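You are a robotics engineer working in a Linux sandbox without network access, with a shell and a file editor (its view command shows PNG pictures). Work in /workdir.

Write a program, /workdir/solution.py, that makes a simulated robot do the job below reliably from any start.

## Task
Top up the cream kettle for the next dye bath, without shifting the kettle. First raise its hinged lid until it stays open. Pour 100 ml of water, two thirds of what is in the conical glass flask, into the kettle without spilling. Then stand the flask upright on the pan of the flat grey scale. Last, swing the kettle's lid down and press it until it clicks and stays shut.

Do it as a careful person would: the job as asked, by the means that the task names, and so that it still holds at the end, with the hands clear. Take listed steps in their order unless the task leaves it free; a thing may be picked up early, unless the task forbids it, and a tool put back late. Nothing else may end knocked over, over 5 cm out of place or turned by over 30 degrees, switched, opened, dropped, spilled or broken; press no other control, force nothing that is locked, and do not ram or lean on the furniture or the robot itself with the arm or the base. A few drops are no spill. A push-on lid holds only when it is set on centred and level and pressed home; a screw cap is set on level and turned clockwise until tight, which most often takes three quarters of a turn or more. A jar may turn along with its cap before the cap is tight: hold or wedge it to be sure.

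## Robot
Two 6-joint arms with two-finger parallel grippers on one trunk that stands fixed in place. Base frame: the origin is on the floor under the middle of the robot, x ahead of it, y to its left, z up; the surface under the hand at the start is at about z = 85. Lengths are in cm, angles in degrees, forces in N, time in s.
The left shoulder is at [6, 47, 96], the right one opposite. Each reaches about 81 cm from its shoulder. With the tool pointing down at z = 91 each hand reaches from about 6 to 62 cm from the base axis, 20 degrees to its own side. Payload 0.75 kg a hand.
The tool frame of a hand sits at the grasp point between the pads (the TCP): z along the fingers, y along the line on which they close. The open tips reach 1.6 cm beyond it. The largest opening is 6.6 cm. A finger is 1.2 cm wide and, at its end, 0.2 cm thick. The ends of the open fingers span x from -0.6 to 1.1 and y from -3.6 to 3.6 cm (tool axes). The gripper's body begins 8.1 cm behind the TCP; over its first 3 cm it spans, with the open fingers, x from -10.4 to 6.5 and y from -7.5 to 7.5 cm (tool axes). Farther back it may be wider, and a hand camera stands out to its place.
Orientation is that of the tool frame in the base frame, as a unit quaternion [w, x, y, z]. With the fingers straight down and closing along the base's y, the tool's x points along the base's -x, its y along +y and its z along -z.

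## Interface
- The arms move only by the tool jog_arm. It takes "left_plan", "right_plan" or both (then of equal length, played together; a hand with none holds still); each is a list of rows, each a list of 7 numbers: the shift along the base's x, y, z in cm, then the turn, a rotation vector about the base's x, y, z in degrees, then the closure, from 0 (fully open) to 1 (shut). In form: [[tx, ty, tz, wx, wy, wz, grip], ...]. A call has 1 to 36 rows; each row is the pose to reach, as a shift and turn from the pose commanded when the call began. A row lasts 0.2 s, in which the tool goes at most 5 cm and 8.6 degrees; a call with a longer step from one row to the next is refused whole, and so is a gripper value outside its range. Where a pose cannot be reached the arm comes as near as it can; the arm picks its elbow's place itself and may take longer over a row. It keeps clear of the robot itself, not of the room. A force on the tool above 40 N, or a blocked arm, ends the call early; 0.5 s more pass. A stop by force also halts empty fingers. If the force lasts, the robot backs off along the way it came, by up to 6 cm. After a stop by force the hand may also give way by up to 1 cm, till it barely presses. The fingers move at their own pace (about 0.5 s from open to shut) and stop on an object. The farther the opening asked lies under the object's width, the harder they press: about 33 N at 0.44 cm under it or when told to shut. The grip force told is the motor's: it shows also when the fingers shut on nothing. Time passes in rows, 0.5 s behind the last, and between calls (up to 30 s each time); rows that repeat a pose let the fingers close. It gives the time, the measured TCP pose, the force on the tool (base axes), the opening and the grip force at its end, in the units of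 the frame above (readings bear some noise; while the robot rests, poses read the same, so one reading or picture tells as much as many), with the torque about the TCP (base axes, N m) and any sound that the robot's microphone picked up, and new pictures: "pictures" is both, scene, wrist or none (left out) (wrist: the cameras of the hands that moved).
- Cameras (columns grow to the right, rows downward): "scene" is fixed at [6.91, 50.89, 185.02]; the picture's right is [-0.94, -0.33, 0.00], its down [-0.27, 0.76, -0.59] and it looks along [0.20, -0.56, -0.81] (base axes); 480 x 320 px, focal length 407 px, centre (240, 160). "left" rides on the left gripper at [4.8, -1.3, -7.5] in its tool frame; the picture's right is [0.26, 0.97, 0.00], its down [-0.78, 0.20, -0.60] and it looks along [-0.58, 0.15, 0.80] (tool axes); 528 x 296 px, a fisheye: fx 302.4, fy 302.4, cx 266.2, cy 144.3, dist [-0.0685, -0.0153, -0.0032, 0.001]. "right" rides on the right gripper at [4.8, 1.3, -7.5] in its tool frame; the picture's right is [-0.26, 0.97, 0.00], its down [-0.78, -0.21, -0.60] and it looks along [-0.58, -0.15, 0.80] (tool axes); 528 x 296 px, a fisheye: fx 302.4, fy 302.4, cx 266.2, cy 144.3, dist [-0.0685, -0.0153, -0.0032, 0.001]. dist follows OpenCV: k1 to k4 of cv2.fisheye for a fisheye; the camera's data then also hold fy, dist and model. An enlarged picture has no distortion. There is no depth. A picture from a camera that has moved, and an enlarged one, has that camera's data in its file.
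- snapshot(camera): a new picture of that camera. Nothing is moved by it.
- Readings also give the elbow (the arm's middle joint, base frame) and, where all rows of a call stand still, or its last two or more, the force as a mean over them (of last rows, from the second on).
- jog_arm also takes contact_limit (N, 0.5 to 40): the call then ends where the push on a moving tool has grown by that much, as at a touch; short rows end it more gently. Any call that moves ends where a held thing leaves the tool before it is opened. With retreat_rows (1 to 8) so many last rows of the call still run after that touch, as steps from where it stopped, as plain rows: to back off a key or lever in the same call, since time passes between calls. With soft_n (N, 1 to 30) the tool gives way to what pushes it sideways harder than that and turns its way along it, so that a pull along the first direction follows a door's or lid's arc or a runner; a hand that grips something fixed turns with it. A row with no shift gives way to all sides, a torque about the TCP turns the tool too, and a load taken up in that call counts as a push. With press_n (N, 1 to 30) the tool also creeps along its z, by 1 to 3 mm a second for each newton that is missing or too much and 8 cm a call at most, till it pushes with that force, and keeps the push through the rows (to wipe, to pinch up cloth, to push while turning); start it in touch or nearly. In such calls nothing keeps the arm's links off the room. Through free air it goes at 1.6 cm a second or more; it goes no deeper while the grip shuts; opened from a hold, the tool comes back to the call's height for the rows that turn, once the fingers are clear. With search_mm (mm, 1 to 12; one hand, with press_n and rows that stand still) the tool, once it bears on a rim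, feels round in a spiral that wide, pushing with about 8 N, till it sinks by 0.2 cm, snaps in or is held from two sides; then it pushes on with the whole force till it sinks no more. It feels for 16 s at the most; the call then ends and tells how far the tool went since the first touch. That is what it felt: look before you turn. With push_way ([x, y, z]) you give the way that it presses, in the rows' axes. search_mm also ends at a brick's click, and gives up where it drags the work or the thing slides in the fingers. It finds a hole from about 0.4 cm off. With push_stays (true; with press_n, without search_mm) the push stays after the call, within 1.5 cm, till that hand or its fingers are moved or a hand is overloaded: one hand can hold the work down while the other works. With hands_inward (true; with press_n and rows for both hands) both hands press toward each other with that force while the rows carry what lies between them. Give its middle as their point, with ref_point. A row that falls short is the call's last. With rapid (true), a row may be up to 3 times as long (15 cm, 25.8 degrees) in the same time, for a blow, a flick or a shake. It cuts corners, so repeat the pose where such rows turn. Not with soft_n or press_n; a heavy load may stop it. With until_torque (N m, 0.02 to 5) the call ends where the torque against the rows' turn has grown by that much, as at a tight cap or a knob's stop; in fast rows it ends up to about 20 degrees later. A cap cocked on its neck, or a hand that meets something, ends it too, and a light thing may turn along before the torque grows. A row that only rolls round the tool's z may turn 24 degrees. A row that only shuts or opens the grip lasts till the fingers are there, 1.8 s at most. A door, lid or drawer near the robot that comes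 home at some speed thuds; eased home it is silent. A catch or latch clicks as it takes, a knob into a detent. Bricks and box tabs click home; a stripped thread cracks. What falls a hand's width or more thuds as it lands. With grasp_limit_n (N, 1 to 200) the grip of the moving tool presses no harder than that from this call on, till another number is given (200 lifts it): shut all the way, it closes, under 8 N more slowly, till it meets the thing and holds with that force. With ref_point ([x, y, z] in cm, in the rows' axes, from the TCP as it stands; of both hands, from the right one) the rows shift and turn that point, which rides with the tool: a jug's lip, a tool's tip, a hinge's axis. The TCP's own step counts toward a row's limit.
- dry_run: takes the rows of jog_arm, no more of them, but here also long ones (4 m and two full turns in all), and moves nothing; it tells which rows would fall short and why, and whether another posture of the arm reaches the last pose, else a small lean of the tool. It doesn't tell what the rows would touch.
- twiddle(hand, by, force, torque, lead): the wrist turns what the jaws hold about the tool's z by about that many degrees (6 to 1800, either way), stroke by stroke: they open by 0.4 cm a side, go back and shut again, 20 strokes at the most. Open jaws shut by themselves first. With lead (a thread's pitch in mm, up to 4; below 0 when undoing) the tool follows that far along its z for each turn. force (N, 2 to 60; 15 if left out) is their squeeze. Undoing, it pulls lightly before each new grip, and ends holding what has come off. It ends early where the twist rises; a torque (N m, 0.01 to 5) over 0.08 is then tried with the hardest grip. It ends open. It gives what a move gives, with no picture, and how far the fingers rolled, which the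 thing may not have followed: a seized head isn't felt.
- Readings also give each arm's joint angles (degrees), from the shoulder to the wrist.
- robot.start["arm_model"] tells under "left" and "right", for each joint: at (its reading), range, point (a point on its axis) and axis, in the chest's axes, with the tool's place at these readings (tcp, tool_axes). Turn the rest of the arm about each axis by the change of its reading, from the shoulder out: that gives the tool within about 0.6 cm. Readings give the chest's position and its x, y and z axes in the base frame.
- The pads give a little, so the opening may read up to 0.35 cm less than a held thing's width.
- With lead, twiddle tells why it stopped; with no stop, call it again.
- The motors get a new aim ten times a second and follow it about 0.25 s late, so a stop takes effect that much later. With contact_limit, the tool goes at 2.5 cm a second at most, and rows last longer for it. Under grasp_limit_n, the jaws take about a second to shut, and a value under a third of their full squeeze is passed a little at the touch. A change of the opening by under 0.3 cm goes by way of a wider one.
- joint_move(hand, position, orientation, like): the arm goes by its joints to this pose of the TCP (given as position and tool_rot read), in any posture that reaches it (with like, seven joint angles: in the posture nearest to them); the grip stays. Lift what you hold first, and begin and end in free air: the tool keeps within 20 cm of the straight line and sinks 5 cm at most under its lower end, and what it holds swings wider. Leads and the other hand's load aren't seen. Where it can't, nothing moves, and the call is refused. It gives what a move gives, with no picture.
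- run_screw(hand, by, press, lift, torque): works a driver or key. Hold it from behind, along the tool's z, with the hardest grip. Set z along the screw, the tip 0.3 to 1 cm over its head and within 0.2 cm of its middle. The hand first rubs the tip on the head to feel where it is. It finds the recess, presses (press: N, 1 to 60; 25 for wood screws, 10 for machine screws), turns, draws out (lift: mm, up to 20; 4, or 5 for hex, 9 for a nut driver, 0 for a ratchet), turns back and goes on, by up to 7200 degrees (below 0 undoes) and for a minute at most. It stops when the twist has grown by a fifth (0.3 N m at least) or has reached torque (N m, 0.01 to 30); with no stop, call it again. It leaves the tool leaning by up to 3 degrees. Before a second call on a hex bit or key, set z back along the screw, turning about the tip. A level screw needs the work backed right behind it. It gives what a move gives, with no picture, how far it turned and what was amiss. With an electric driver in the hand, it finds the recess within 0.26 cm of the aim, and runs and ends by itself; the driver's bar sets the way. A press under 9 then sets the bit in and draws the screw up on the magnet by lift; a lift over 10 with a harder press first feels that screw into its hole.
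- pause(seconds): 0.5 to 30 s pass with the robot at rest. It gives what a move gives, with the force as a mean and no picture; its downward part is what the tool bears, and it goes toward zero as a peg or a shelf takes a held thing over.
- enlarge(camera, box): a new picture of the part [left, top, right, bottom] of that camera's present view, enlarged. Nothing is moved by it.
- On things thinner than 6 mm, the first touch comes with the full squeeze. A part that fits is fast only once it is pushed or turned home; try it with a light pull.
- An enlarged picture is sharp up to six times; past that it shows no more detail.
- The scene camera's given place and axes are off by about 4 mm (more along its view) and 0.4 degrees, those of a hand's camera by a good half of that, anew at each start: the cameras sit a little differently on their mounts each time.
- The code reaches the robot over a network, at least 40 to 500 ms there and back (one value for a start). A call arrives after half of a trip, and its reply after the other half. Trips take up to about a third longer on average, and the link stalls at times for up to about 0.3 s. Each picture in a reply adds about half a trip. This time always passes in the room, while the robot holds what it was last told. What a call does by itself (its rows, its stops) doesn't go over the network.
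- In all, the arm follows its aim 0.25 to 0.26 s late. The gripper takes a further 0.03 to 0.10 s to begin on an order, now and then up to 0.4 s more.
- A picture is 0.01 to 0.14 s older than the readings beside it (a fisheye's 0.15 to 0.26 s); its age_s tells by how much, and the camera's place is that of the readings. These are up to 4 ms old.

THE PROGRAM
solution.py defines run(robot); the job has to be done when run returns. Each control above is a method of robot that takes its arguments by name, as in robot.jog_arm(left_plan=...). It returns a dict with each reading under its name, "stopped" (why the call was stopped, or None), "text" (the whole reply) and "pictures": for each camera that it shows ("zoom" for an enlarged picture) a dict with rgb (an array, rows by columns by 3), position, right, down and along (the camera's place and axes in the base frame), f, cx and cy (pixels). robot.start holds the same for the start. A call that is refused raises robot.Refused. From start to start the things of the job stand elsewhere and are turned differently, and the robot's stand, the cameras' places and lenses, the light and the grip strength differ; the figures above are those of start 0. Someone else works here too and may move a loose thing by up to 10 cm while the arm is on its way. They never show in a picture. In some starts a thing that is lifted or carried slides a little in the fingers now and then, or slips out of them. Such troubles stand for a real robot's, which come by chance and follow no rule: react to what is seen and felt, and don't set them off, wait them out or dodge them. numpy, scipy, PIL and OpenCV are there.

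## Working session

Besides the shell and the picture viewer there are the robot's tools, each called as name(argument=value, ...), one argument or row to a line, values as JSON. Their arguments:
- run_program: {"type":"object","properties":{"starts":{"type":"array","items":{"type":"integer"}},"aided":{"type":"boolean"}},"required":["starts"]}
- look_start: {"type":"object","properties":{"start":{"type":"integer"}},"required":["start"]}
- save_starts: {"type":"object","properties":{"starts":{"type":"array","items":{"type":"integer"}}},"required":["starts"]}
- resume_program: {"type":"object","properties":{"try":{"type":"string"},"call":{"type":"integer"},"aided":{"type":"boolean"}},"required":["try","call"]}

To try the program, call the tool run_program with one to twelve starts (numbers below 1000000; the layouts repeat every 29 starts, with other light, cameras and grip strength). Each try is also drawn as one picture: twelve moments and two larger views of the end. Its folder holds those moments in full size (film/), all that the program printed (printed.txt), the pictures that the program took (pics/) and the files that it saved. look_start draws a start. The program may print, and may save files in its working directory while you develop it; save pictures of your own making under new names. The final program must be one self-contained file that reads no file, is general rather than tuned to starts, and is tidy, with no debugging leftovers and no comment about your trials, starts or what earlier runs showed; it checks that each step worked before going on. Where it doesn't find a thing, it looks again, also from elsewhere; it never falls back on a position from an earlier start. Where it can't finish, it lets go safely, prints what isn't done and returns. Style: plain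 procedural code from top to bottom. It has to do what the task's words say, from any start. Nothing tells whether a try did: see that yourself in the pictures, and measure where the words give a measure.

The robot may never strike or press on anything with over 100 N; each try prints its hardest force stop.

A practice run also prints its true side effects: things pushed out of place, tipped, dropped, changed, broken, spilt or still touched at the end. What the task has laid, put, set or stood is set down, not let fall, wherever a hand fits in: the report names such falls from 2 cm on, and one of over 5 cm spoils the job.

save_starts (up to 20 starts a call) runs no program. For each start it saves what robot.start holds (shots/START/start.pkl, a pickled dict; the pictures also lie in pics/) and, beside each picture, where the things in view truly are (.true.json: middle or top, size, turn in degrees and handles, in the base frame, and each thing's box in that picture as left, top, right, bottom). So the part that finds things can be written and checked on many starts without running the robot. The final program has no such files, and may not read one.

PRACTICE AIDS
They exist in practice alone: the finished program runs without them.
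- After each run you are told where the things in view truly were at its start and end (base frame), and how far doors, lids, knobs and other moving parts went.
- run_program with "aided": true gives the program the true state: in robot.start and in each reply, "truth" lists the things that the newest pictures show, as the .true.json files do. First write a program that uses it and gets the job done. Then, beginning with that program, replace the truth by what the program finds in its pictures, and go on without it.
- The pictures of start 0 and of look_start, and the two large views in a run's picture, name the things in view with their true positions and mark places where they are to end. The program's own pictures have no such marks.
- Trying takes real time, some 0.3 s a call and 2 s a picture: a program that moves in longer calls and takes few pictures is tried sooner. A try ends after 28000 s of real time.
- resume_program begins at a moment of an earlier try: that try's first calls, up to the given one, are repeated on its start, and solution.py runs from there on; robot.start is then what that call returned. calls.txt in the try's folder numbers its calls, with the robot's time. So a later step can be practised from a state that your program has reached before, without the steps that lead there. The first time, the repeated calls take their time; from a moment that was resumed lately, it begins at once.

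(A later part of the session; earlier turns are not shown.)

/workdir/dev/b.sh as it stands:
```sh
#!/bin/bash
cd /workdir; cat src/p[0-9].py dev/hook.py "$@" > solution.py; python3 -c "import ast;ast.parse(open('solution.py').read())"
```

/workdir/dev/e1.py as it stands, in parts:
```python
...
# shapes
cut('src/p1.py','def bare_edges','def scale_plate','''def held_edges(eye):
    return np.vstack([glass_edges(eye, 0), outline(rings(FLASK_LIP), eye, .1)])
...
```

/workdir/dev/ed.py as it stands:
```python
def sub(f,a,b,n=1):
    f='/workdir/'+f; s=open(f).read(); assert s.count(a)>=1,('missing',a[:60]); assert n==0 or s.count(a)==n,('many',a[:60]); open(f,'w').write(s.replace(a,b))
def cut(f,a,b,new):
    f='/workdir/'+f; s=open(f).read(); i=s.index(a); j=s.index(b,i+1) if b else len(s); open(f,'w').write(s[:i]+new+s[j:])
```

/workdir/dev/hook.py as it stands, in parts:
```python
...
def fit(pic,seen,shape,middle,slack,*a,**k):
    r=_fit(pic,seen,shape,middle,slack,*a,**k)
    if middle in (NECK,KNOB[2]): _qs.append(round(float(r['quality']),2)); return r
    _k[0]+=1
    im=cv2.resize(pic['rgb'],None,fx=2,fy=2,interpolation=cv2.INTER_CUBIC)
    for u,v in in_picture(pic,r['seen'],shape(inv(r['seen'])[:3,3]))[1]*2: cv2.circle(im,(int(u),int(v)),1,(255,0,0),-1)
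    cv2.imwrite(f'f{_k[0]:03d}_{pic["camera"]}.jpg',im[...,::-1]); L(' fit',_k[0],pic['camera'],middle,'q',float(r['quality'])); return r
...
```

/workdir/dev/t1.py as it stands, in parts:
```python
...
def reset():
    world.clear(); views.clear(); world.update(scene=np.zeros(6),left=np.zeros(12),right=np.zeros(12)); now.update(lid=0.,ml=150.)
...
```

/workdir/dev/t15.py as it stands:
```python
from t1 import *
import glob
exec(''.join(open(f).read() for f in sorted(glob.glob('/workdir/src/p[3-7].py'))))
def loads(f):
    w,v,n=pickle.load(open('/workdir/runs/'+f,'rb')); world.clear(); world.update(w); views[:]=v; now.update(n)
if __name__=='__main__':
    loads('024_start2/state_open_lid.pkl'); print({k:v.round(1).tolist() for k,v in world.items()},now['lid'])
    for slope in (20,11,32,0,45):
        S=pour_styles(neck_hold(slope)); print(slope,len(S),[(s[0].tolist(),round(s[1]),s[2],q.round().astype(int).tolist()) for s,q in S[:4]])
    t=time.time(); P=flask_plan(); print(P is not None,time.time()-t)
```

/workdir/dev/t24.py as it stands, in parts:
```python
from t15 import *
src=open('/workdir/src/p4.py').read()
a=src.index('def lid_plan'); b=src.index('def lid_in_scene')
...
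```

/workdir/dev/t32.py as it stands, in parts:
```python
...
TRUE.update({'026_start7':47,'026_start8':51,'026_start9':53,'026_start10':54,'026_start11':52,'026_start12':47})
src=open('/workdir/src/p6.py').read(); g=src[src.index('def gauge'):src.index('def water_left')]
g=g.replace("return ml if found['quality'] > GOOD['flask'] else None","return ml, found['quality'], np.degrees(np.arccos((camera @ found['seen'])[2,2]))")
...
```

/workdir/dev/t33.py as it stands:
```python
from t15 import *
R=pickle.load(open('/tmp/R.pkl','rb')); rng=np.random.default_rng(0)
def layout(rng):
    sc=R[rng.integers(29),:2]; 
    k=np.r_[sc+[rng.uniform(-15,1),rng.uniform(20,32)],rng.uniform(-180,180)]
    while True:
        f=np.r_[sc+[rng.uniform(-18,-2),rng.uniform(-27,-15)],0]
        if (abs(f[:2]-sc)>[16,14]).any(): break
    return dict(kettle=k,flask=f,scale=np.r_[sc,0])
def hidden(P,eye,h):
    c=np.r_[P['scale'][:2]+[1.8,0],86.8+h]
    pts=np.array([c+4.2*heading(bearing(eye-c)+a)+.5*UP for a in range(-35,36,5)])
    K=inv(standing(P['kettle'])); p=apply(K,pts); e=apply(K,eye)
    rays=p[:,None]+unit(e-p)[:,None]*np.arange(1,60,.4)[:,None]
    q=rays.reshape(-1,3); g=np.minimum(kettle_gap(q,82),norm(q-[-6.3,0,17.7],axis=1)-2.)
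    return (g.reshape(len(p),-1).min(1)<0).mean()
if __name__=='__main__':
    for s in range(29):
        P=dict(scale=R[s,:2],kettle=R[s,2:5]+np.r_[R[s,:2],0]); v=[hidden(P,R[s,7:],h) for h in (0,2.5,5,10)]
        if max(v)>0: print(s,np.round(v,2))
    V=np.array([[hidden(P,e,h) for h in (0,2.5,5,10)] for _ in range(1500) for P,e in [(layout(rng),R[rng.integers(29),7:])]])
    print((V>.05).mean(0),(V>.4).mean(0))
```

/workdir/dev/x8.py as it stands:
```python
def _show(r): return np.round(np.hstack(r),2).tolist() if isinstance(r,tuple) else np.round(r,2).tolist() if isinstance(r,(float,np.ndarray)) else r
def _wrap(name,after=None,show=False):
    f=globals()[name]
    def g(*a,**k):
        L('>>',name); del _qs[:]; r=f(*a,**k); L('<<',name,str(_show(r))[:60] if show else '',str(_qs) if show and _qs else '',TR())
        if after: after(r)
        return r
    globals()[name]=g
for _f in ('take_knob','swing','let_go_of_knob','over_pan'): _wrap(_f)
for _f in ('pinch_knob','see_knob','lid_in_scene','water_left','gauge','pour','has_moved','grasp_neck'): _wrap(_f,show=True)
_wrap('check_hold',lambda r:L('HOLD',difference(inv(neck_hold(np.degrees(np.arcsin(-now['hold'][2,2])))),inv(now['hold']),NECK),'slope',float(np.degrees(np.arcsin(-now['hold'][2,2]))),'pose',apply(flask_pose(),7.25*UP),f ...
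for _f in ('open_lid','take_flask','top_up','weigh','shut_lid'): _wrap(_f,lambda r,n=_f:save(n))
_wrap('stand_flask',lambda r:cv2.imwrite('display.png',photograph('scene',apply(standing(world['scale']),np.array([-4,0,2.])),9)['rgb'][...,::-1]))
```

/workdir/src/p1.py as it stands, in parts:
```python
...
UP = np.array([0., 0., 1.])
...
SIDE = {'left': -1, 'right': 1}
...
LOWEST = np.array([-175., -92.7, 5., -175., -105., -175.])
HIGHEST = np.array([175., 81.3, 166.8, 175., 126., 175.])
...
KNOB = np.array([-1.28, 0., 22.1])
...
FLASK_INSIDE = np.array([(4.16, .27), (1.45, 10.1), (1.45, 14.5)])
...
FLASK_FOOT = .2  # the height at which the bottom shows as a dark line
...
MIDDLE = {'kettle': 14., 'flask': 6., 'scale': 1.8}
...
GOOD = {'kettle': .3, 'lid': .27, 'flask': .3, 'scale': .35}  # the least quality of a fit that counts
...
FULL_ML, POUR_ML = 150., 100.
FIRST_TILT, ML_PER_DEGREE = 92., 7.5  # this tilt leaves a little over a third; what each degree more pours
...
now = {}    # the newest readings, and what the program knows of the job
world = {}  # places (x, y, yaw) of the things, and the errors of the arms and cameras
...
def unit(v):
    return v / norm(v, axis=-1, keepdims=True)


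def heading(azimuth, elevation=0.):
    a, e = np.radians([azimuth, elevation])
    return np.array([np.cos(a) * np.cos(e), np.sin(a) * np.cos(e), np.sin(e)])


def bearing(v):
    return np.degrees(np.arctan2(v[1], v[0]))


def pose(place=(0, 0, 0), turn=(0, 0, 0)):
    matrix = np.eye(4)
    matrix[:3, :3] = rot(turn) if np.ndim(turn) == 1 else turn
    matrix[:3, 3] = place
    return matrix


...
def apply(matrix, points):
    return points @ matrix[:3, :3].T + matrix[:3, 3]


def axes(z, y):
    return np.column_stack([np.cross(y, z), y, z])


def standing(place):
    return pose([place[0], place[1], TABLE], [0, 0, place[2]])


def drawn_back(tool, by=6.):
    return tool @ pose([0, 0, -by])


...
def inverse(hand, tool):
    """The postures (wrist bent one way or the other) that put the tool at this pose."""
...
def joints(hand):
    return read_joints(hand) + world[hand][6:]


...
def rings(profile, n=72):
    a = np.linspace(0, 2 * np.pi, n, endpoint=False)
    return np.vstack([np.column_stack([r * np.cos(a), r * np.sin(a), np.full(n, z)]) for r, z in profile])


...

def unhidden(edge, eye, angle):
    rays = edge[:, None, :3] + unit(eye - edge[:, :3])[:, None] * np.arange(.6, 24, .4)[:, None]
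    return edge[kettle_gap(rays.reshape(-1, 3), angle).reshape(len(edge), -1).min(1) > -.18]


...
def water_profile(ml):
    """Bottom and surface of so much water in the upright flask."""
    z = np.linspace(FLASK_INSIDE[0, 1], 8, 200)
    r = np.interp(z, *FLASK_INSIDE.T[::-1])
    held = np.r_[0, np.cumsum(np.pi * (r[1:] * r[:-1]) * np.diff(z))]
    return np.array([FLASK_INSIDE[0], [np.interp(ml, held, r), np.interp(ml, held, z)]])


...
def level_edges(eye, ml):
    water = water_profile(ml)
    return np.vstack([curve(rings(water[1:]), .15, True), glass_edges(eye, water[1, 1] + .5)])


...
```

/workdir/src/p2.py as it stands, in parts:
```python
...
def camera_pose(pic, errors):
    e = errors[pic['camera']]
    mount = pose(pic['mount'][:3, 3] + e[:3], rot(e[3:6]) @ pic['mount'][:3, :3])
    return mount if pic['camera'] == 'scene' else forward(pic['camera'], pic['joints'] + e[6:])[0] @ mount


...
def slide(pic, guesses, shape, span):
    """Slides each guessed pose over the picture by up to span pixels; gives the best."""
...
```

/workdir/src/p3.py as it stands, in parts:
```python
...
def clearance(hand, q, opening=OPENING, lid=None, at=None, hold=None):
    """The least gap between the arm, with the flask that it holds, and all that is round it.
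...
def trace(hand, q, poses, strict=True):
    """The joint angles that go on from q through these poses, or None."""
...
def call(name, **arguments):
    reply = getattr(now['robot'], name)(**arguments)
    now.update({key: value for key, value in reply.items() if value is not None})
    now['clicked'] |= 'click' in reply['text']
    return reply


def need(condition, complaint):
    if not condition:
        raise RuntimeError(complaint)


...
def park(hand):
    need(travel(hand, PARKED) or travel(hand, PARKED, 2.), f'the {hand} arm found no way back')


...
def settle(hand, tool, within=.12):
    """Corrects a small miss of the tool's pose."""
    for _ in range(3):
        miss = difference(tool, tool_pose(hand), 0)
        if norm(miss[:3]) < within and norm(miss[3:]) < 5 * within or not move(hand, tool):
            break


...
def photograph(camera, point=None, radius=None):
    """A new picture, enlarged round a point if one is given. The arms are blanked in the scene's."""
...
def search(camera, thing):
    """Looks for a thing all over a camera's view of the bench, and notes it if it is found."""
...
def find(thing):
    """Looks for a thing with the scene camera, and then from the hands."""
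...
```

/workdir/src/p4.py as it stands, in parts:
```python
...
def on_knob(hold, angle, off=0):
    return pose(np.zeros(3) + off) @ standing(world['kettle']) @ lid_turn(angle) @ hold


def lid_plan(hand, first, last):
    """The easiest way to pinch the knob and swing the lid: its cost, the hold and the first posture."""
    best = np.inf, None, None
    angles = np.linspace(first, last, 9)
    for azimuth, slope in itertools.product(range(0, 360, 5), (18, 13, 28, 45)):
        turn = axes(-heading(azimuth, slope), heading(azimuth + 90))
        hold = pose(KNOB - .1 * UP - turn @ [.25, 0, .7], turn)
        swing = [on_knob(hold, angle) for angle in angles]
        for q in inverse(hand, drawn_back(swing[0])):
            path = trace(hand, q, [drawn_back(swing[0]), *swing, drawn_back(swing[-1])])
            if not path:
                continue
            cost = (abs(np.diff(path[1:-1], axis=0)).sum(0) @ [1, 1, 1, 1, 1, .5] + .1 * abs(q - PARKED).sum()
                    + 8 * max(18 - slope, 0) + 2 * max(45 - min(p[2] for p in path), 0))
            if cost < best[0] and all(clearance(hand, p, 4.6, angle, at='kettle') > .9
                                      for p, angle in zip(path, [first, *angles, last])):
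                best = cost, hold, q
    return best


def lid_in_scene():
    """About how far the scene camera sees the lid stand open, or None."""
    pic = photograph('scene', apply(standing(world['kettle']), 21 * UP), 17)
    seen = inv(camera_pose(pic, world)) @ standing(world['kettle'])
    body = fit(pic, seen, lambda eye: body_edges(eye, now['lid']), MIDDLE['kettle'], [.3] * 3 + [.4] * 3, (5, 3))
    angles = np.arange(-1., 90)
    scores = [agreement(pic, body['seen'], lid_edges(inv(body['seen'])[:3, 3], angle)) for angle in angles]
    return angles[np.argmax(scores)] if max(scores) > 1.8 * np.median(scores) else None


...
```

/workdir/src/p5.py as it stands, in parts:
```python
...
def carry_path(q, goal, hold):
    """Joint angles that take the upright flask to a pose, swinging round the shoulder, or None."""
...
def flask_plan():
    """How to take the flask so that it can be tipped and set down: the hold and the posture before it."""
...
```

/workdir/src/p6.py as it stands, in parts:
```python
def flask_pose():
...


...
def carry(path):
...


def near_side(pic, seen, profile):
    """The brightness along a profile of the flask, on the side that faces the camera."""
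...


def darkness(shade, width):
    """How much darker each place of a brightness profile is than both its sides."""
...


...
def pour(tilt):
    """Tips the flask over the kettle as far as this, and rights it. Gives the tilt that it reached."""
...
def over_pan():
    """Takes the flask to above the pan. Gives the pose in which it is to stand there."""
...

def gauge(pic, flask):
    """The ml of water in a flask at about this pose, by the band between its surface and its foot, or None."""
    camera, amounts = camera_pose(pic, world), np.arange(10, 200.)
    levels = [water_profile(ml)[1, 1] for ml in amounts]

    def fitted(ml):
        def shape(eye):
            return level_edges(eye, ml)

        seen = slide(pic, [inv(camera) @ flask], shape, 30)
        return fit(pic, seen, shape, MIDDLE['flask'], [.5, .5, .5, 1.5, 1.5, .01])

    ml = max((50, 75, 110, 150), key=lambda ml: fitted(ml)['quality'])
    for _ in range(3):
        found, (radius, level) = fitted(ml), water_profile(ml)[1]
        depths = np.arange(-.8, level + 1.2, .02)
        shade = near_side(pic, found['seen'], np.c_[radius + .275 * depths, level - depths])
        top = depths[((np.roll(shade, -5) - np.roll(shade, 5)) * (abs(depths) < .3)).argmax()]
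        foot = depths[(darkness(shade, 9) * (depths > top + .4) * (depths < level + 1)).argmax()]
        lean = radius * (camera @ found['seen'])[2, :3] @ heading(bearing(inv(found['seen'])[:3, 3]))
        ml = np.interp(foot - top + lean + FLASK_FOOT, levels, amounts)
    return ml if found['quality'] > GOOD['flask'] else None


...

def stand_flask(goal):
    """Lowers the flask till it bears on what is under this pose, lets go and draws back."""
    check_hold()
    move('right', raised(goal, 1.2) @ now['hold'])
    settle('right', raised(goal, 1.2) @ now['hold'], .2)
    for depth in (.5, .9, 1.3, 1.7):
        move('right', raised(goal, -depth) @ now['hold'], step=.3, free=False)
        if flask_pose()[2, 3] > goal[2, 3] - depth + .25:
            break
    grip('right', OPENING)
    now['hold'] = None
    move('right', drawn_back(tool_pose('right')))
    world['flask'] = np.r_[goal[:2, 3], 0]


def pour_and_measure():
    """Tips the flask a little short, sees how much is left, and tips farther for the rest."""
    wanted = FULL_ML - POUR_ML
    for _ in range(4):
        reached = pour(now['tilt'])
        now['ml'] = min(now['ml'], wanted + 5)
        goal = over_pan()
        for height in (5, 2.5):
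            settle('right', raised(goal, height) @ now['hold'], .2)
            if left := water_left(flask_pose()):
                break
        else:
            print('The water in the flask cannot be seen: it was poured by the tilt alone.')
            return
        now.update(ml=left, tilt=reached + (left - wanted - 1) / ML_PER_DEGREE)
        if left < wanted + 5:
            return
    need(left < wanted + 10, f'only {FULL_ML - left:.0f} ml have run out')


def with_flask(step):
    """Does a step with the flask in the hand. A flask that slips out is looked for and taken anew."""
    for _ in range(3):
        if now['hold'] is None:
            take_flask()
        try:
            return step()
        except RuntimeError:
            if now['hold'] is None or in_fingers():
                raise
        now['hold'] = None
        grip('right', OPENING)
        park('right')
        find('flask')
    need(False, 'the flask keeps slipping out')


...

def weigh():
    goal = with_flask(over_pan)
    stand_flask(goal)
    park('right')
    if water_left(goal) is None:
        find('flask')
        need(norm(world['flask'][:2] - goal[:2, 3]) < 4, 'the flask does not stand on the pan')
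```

```bash
cd /workdir/dev && cat > e3.py <<'EOF'
from ed import *
sub('src/p1.py','''def unhidden(edge, eye, angle):
    rays = edge[:, None, :3] + unit(eye - edge[:, :3])[:, None] * np.arange(.6, 24, .4)[:, None]
''','''def unhidden(edge, eye, angle, reach=24):
    rays = edge[:, None, :3] + unit(eye - edge[:, :3])[:, None] * np.arange(.6, reach, .4)[:, None]
''')
cut('src/p6.py','def gauge','def stand_flask','''def fit_flask(pic, flask, ml):
    """Fits the upright flask, with so much water, near this pose."""
    def shape(eye):
        return level_edges(eye, ml)

    seen = slide(pic, [inv(camera_pose(pic, world)) @ flask], shape, 30)
    return fit(pic, seen, shape, MIDDLE['flask'], [.5, .5, .5, 1.5, 1.5, .01])


def gauge():
    """The ml in the held flask, by the band between the water's surface and its foot, or None."""
    pic = photograph('scene', apply(flask_pose(), MIDDLE['flask'] * UP), 8)
    amounts = np.arange(10, 200.)
    levels = [water_profile(ml)[1, 1] for ml in amounts]
    ml = max((50, 75, 110, 150), key=lambda ml: fit_flask(pic, flask_pose(), ml)['quality'])
    for _ in range(3):
        found, (radius, level) = fit_flask(pic, flask_pose(), ml), water_profile(ml)[1]
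        seen, depths = found['seen'], np.arange(-.8, level + 1.2, .02)
        shade = near_side(pic, seen, np.c_[radius + .275 * depths, level - depths])
        top = depths[((np.roll(shade, -5) - np.roll(shade, 5)) * (abs(depths) < .3)).argmax()]
        foot = depths[(darkness(shade, 9) * (depths > top + .4) * (depths < level + 1)).argmax()]
        lean = radius * (camera_pose(pic, world) @ seen)[2, :3] @ heading(bearing(inv(seen)[:3, 3]))
        ml = np.interp(foot - top + lean + FLASK_FOOT, levels, amounts)
    return ml if found['quality'] > GOOD['flask'] else None


def in_sight(flask):
    """Whether the kettle leaves the scene camera a clear view of a flask at this pose."""
    to_kettle = inv(standing(world['kettle']))
    eye = (to_kettle @ camera_pose(now['scene picture'], world))[:3, 3]
    foot = apply(to_kettle @ flask, rings(FLASK_INSIDE[:1], 12))
    return len(unhidden(foot, eye, now['lid'], 60)) == len(foot)


def water_left():
    """Holds the flask still over the plain pan and gauges its water. Gives the ml, or None."""
    goal = over_pan()
    for shift in ((0, 0, 5), (0, -4, 5), (0, -2, 11), (5, -3, 6), (-5, -3, 6)):
        flask = pose(shift) @ goal
        path = in_sight(flask) and carry_path(joints('right'), flask, now['hold'])
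        if path:
            carry(path)
            settle('right', flask @ now['hold'], .2)
            readings = []
            for seconds in (2., .7, .6):
                call('pause', seconds=seconds)
                readings.append(gauge())
            if all(readings):
                return np.median(readings)
    return None


''')
cut('src/p6.py','def pour_and_measure','def with_flask','''def pour_and_measure():
    """Tips the flask a little short, sees how much is left, and tips farther for the rest."""
    wanted = FULL_ML - POUR_ML
    for _ in range(4):
        reached = pour(now['tilt'])
        now['ml'] = min(now['ml'], wanted + 4)
        left = water_left()
        if left is None:
            print('The water in the flask cannot be seen: the amount goes by the tilt alone.')
            return
        now.update(ml=left, tilt=reached + (left - wanted - 1) / ML_PER_DEGREE)
        if left < wanted + 5:
            return
    need(left < wanted + 10, f'only {FULL_ML - left:.0f} ml have run out')


''')
cut('src/p6.py','def weigh',None,'''def weigh():
    """Stands the flask on the pan and sees that it stays there."""
    goal = with_flask(over_pan)
    stand_flask(goal)
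    pics = [photograph('right')]
    park('right')
    pics.append(photograph('scene', apply(goal, MIDDLE['flask'] * UP), 8))
    if all(fit_flask(pic, goal, now['ml'])['quality'] < GOOD['flask'] for pic in pics):
        find('flask')
        need(norm(world['flask'][:2] - goal[:2, 3]) < 5, 'the flask does not stand on the pan')


''')
EOF
python3 e3.py; cat > t34.py <<'EOF'
from t33 import *
part=int(sys.argv[1]); t0=time.time(); n=0
for s in range(part,int(sys.argv[2]),2):
    rng=np.random.default_rng([s,5]); reset(); world.update(layout(rng)); out=[]; n+=1
    for h in SIDE: world[h][6:]=rng.normal(0,[1,1,1,2.5,1.5,1.5])
    W={k:world[k].round(0).astype(int).tolist() for k in ('kettle','flask','scale')}
    for a,b in ((0,82),(82,0)):
        if min(lid_plan(h,a,b)[0] for h in SIDE)==np.inf: out.append(f'FAIL lid {a}')
    now['lid']=82.; P=flask_plan()
    if not P: out.append('FAIL flask')
    if out: print(s,W,out,flush=True)
print(n,time.time()-t0)
EOF
(timeout 560 python3 t34.py 0 240 > /tmp/a0 & timeout 560 python3 t34.py 1 240 > /tmp/a1; wait); cat /tmp/a0 /tmp/a1 | sort -n
```

```text
65 {'kettle': [48, 12, -18], 'flask': [31, -34, 0], 'scale': [49, -15, 0]} ['FAIL lid 0', 'FAIL lid 82']
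120 373.01694560050964
120 425.3583641052246
239 {'kettle': [46, 17, -118], 'flask': [32, -34, 0], 'scale': [49, -15, 0]} ['FAIL flask']
```

```bash
cd /workdir/dev && cat > t35.py <<'EOF'
from t33 import *
src=open('/workdir/src/p4.py').read()
a=src.index('def lid_plan'); b=src.index('def lid_in_scene')
exec(src[a:b].replace('def lid_plan(hand, first, last)','def lp(hand, first, last, slopes)').replace('(18, 13, 28, 45)','slopes'))
for K in ([48,12,-18],[48,14,-30],[49,14,-50],[50,15,-66],[48,17,-40],[46,8,-30],[50,8,-25],[50,17,-10]):
    reset(); world['kettle']=np.array(K,float); out=[]
    for sl in ((18,13,28,45),(9,),(60,),(75,),(90,)):
        for h in SIDE:
            c,hold,q=lp(h,0,82,sl)
            if hold is not None: out.append(f'{sl[0]}{h[0]} c{c:.0f} az{bearing(-hold[:,2]):.0f}')
    print(K,out,flush=True)
EOF
python3 t35.py; sed -n '/^def lid_plan/,/^def lid_in/p' ../src/p4.py | head -8
```

```text
[48, 12, -18] []
[48, 14, -30] ['18r c198 az-75']
[49, 14, -50] ['18r c247 az-60']
[50, 15, -66] ['18r c399 az-75']
[48, 17, -40] ['18r c226 az-75']
[46, 8, -30] ['18r c142 az-65', '9r c388 az-120']
[50, 8, -25] ['18r c204 az-75']
[50, 17, -10] []
def lid_plan(hand, first, last):
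    """The easiest way to pinch the knob and swing the lid: its cost, the hold and the first posture."""
    best = np.inf, None, None
    angles = np.linspace(first, last, 9)
    for azimuth, slope in itertools.product(range(0, 360, 5), (18, 13, 28, 45)):
        turn = axes(-heading(azimuth, slope), heading(azimuth + 90))
        hold = pose(KNOB - .1 * UP - turn @ [.25, 0, .7], turn)
        swing = [on_knob(hold, angle) for angle in angles]
```

```bash
cd /workdir/dev && cat > t35.py <<'EOF'
from t33 import *
def comfortable(q):
    return min((q - LOWEST).min(), (HIGHEST - q).min()) > 1 and q[2] > 8 and 3 < abs(q[4]) < 124
for K in ([48,12,-18],[50,17,-10],[48,14,-12],[47,10,-20]):
    reset(); world['kettle']=np.array(K,float); out=[]
    for h in SIDE:
        c,hold,q=lid_plan(h,0,82)
        if hold is not None:
            sw=[on_knob(hold,a) for a in np.linspace(0,82,9)]; p=np.array(trace(h,q,[drawn_back(sw[0]),*sw,drawn_back(sw[-1])]))
            out.append(f'{h[0]} c{c:.0f} az{bearing(-hold[:,2]):.0f} s{np.degrees(np.arcsin(-hold[2,2])):.0f} {p.min(0).round().astype(int)} {p.max(0).round().astype(int)}')
    print(K,out,flush=True)
EOF
python3 t35.py
```

```text
[48, 12, -18] []
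[50, 17, -10] []
[48, 14, -12] []
[47, 10, -20] ['r c215 az-75 s13 [32 40 29 79 40 85] [ 44  64  63 115  59 154]']
```

```bash
cd /workdir/dev && cat > t35.py <<'EOF'
from t33 import *
reset(); world['kettle']=np.array([48,12,-18.])
for hand,azs in (('left',range(60,181,20)),('right',range(-120,-50,15))):
  for az in azs:
    slope=18; turn = axes(-heading(az, slope), heading(az + 90)); hold = pose(KNOB - .1 * UP - turn @ [.25, 0, .7], turn)
    line=f'{hand} {az}'
    for a,t in ((0,drawn_back(on_knob(hold,0))),(0,on_knob(hold,0)),(40,on_knob(hold,40)),(82,on_knob(hold,82)),(82,drawn_back(on_knob(hold,82)))):
        Q=inverse(hand,t)
        line+=' | '+(f"{Q[0].round().astype(int).tolist()} {clearance(hand,Q[0],4.6,a,at='kettle'):.1f}".replace(', ',',') if Q else 'far')
    print(line)
EOF
python3 t35.py
```

```text
left 60 | far | far | far | far | far
left 80 | [-13,52,38,-71,104,-86] 4.5 | [-19,49,47,-71,97,-82] 1.3 | far | far | far
left 100 | [-12,32,72,-73,82,-78] 4.8 | [-19,34,72,-75,75,-78] 1.3 | [-19,52,31,-70,95,-137] 1.3 | far | far
left 120 | [-15,16,94,-81,59,-77] 5.1 | [-23,23,89,-84,52,-76] 1.4 | [-22,39,46,-55,80,-144] 1.4 | far | far
left 140 | [-26,5,108,-92,31,-76] 5.3 | [-31,15,99,-99,26,-71] 1.5 | [-28,31,52,-36,68,-161] 1.5 | far | far
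left 160 | [-42,1,112,138,6,41] 4.9 | [-42,12,103,154,8,25] 1.6 | [-36,29,51,-10,66,175] 1.6 | far | far
left 180 | [-58,7,105,89,38,77] 5.2 | [-52,16,98,94,33,73] 1.7 | [-44,34,42,14,75,154] 1.7 | far | far
right -120 | [63,37,64,-68,21,-107] 5.1 | [61,49,46,-53,22,-123] 1.4 | far | far | far
right -105 | [55,34,68,20,6,160] 4.9 | [55,47,49,10,11,170] 1.4 | [47,59,16,34,46,-174] 1.4 | far | far
right -90 | [47,38,62,69,26,105] 4.7 | [50,50,44,57,26,119] 1.3 | [43,62,17,60,48,161] 1.3 | far | [32,64,18,82,59,-177] 4.7
right -75 | [41,46,48,69,47,102] 4.5 | [45,59,28,62,46,112] 1.3 | far | far | [32,68,22,103,61,161] 4.5
right -60 | far | far | far | far | far
```

```bash
cd /workdir && dev/b.sh dev/x8.py && cat > dev/rep.sh <<'EOF'
#!/bin/bash
# one line a start: gauge, pours, slides, troubles
cd /workdir/runs; for d in $(ls -d $1_start* | sort -t t -k3 -n); do python3 - $d <<'PY'
import re,sys,ast
L=open(sys.argv[1]+'/log.txt').read().split('\n'); o=[]; h=None
for l in L:
    t=l[1:l.find(']')]
    if m:=re.search(r'<< (water_left|pour) (\S+)',l): o.append(m[1][0]+m[2][:5])
    elif m:=re.search(r'HOLD (\[.*?\]) slope (\S+)',l):
        v=ast.literal_eval(m[1]); v=(v[0],v[2])
        if h and max(abs(v[0]-h[0]),abs(v[1]-h[1]))>.45: o.append(f'slide@{t}({v[0]:+.1f},{v[1]:+.1f})')
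        h=v
    elif m:=re.search(r'<< (has_moved (True|None)|grasp_neck False|pinch_knob None|see_knob None|lid_in_scene \S+)',l): o.append(f'{m[1]}@{t}')
    elif l.endswith('>> take_knob'): o.append('K')
    elif 'REFUSED' in l: o.append('ref')
    elif ' call ' in l and re.search(r'w [\d.]+ [-\d.]+ +\S',l) : o.append(re.sub(r'.* w [\d.]+ [-\d.]+ +','',l)[:50].replace('heard: ','')+'@'+t)
print(sys.argv[1],*o)
PY
done
EOF
chmod +x dev/rep.sh; dev/rep.sh 026
```

```text
026_start7 K p92.21 w56.95 p93.08 w50.26 w54.68 K click@237.0
026_start8 K p91.98 w57.95 p92.97 w53.21 w56.26 K click@248.8
026_start9 K p92.4 w45.0 slide@160.9(-0.6,-0.8) w62.68 K ref click@213.2
026_start10 K p92.17 w54.76 w59.88 K ref click@209.0
026_start11 K ref p92.31 w56.18 p93.0 w49.68 w51.23 K ref click@247.4
026_start12 K p92.0 w56.69 p92.74 w47.66 w51.1 K click@304.5
```

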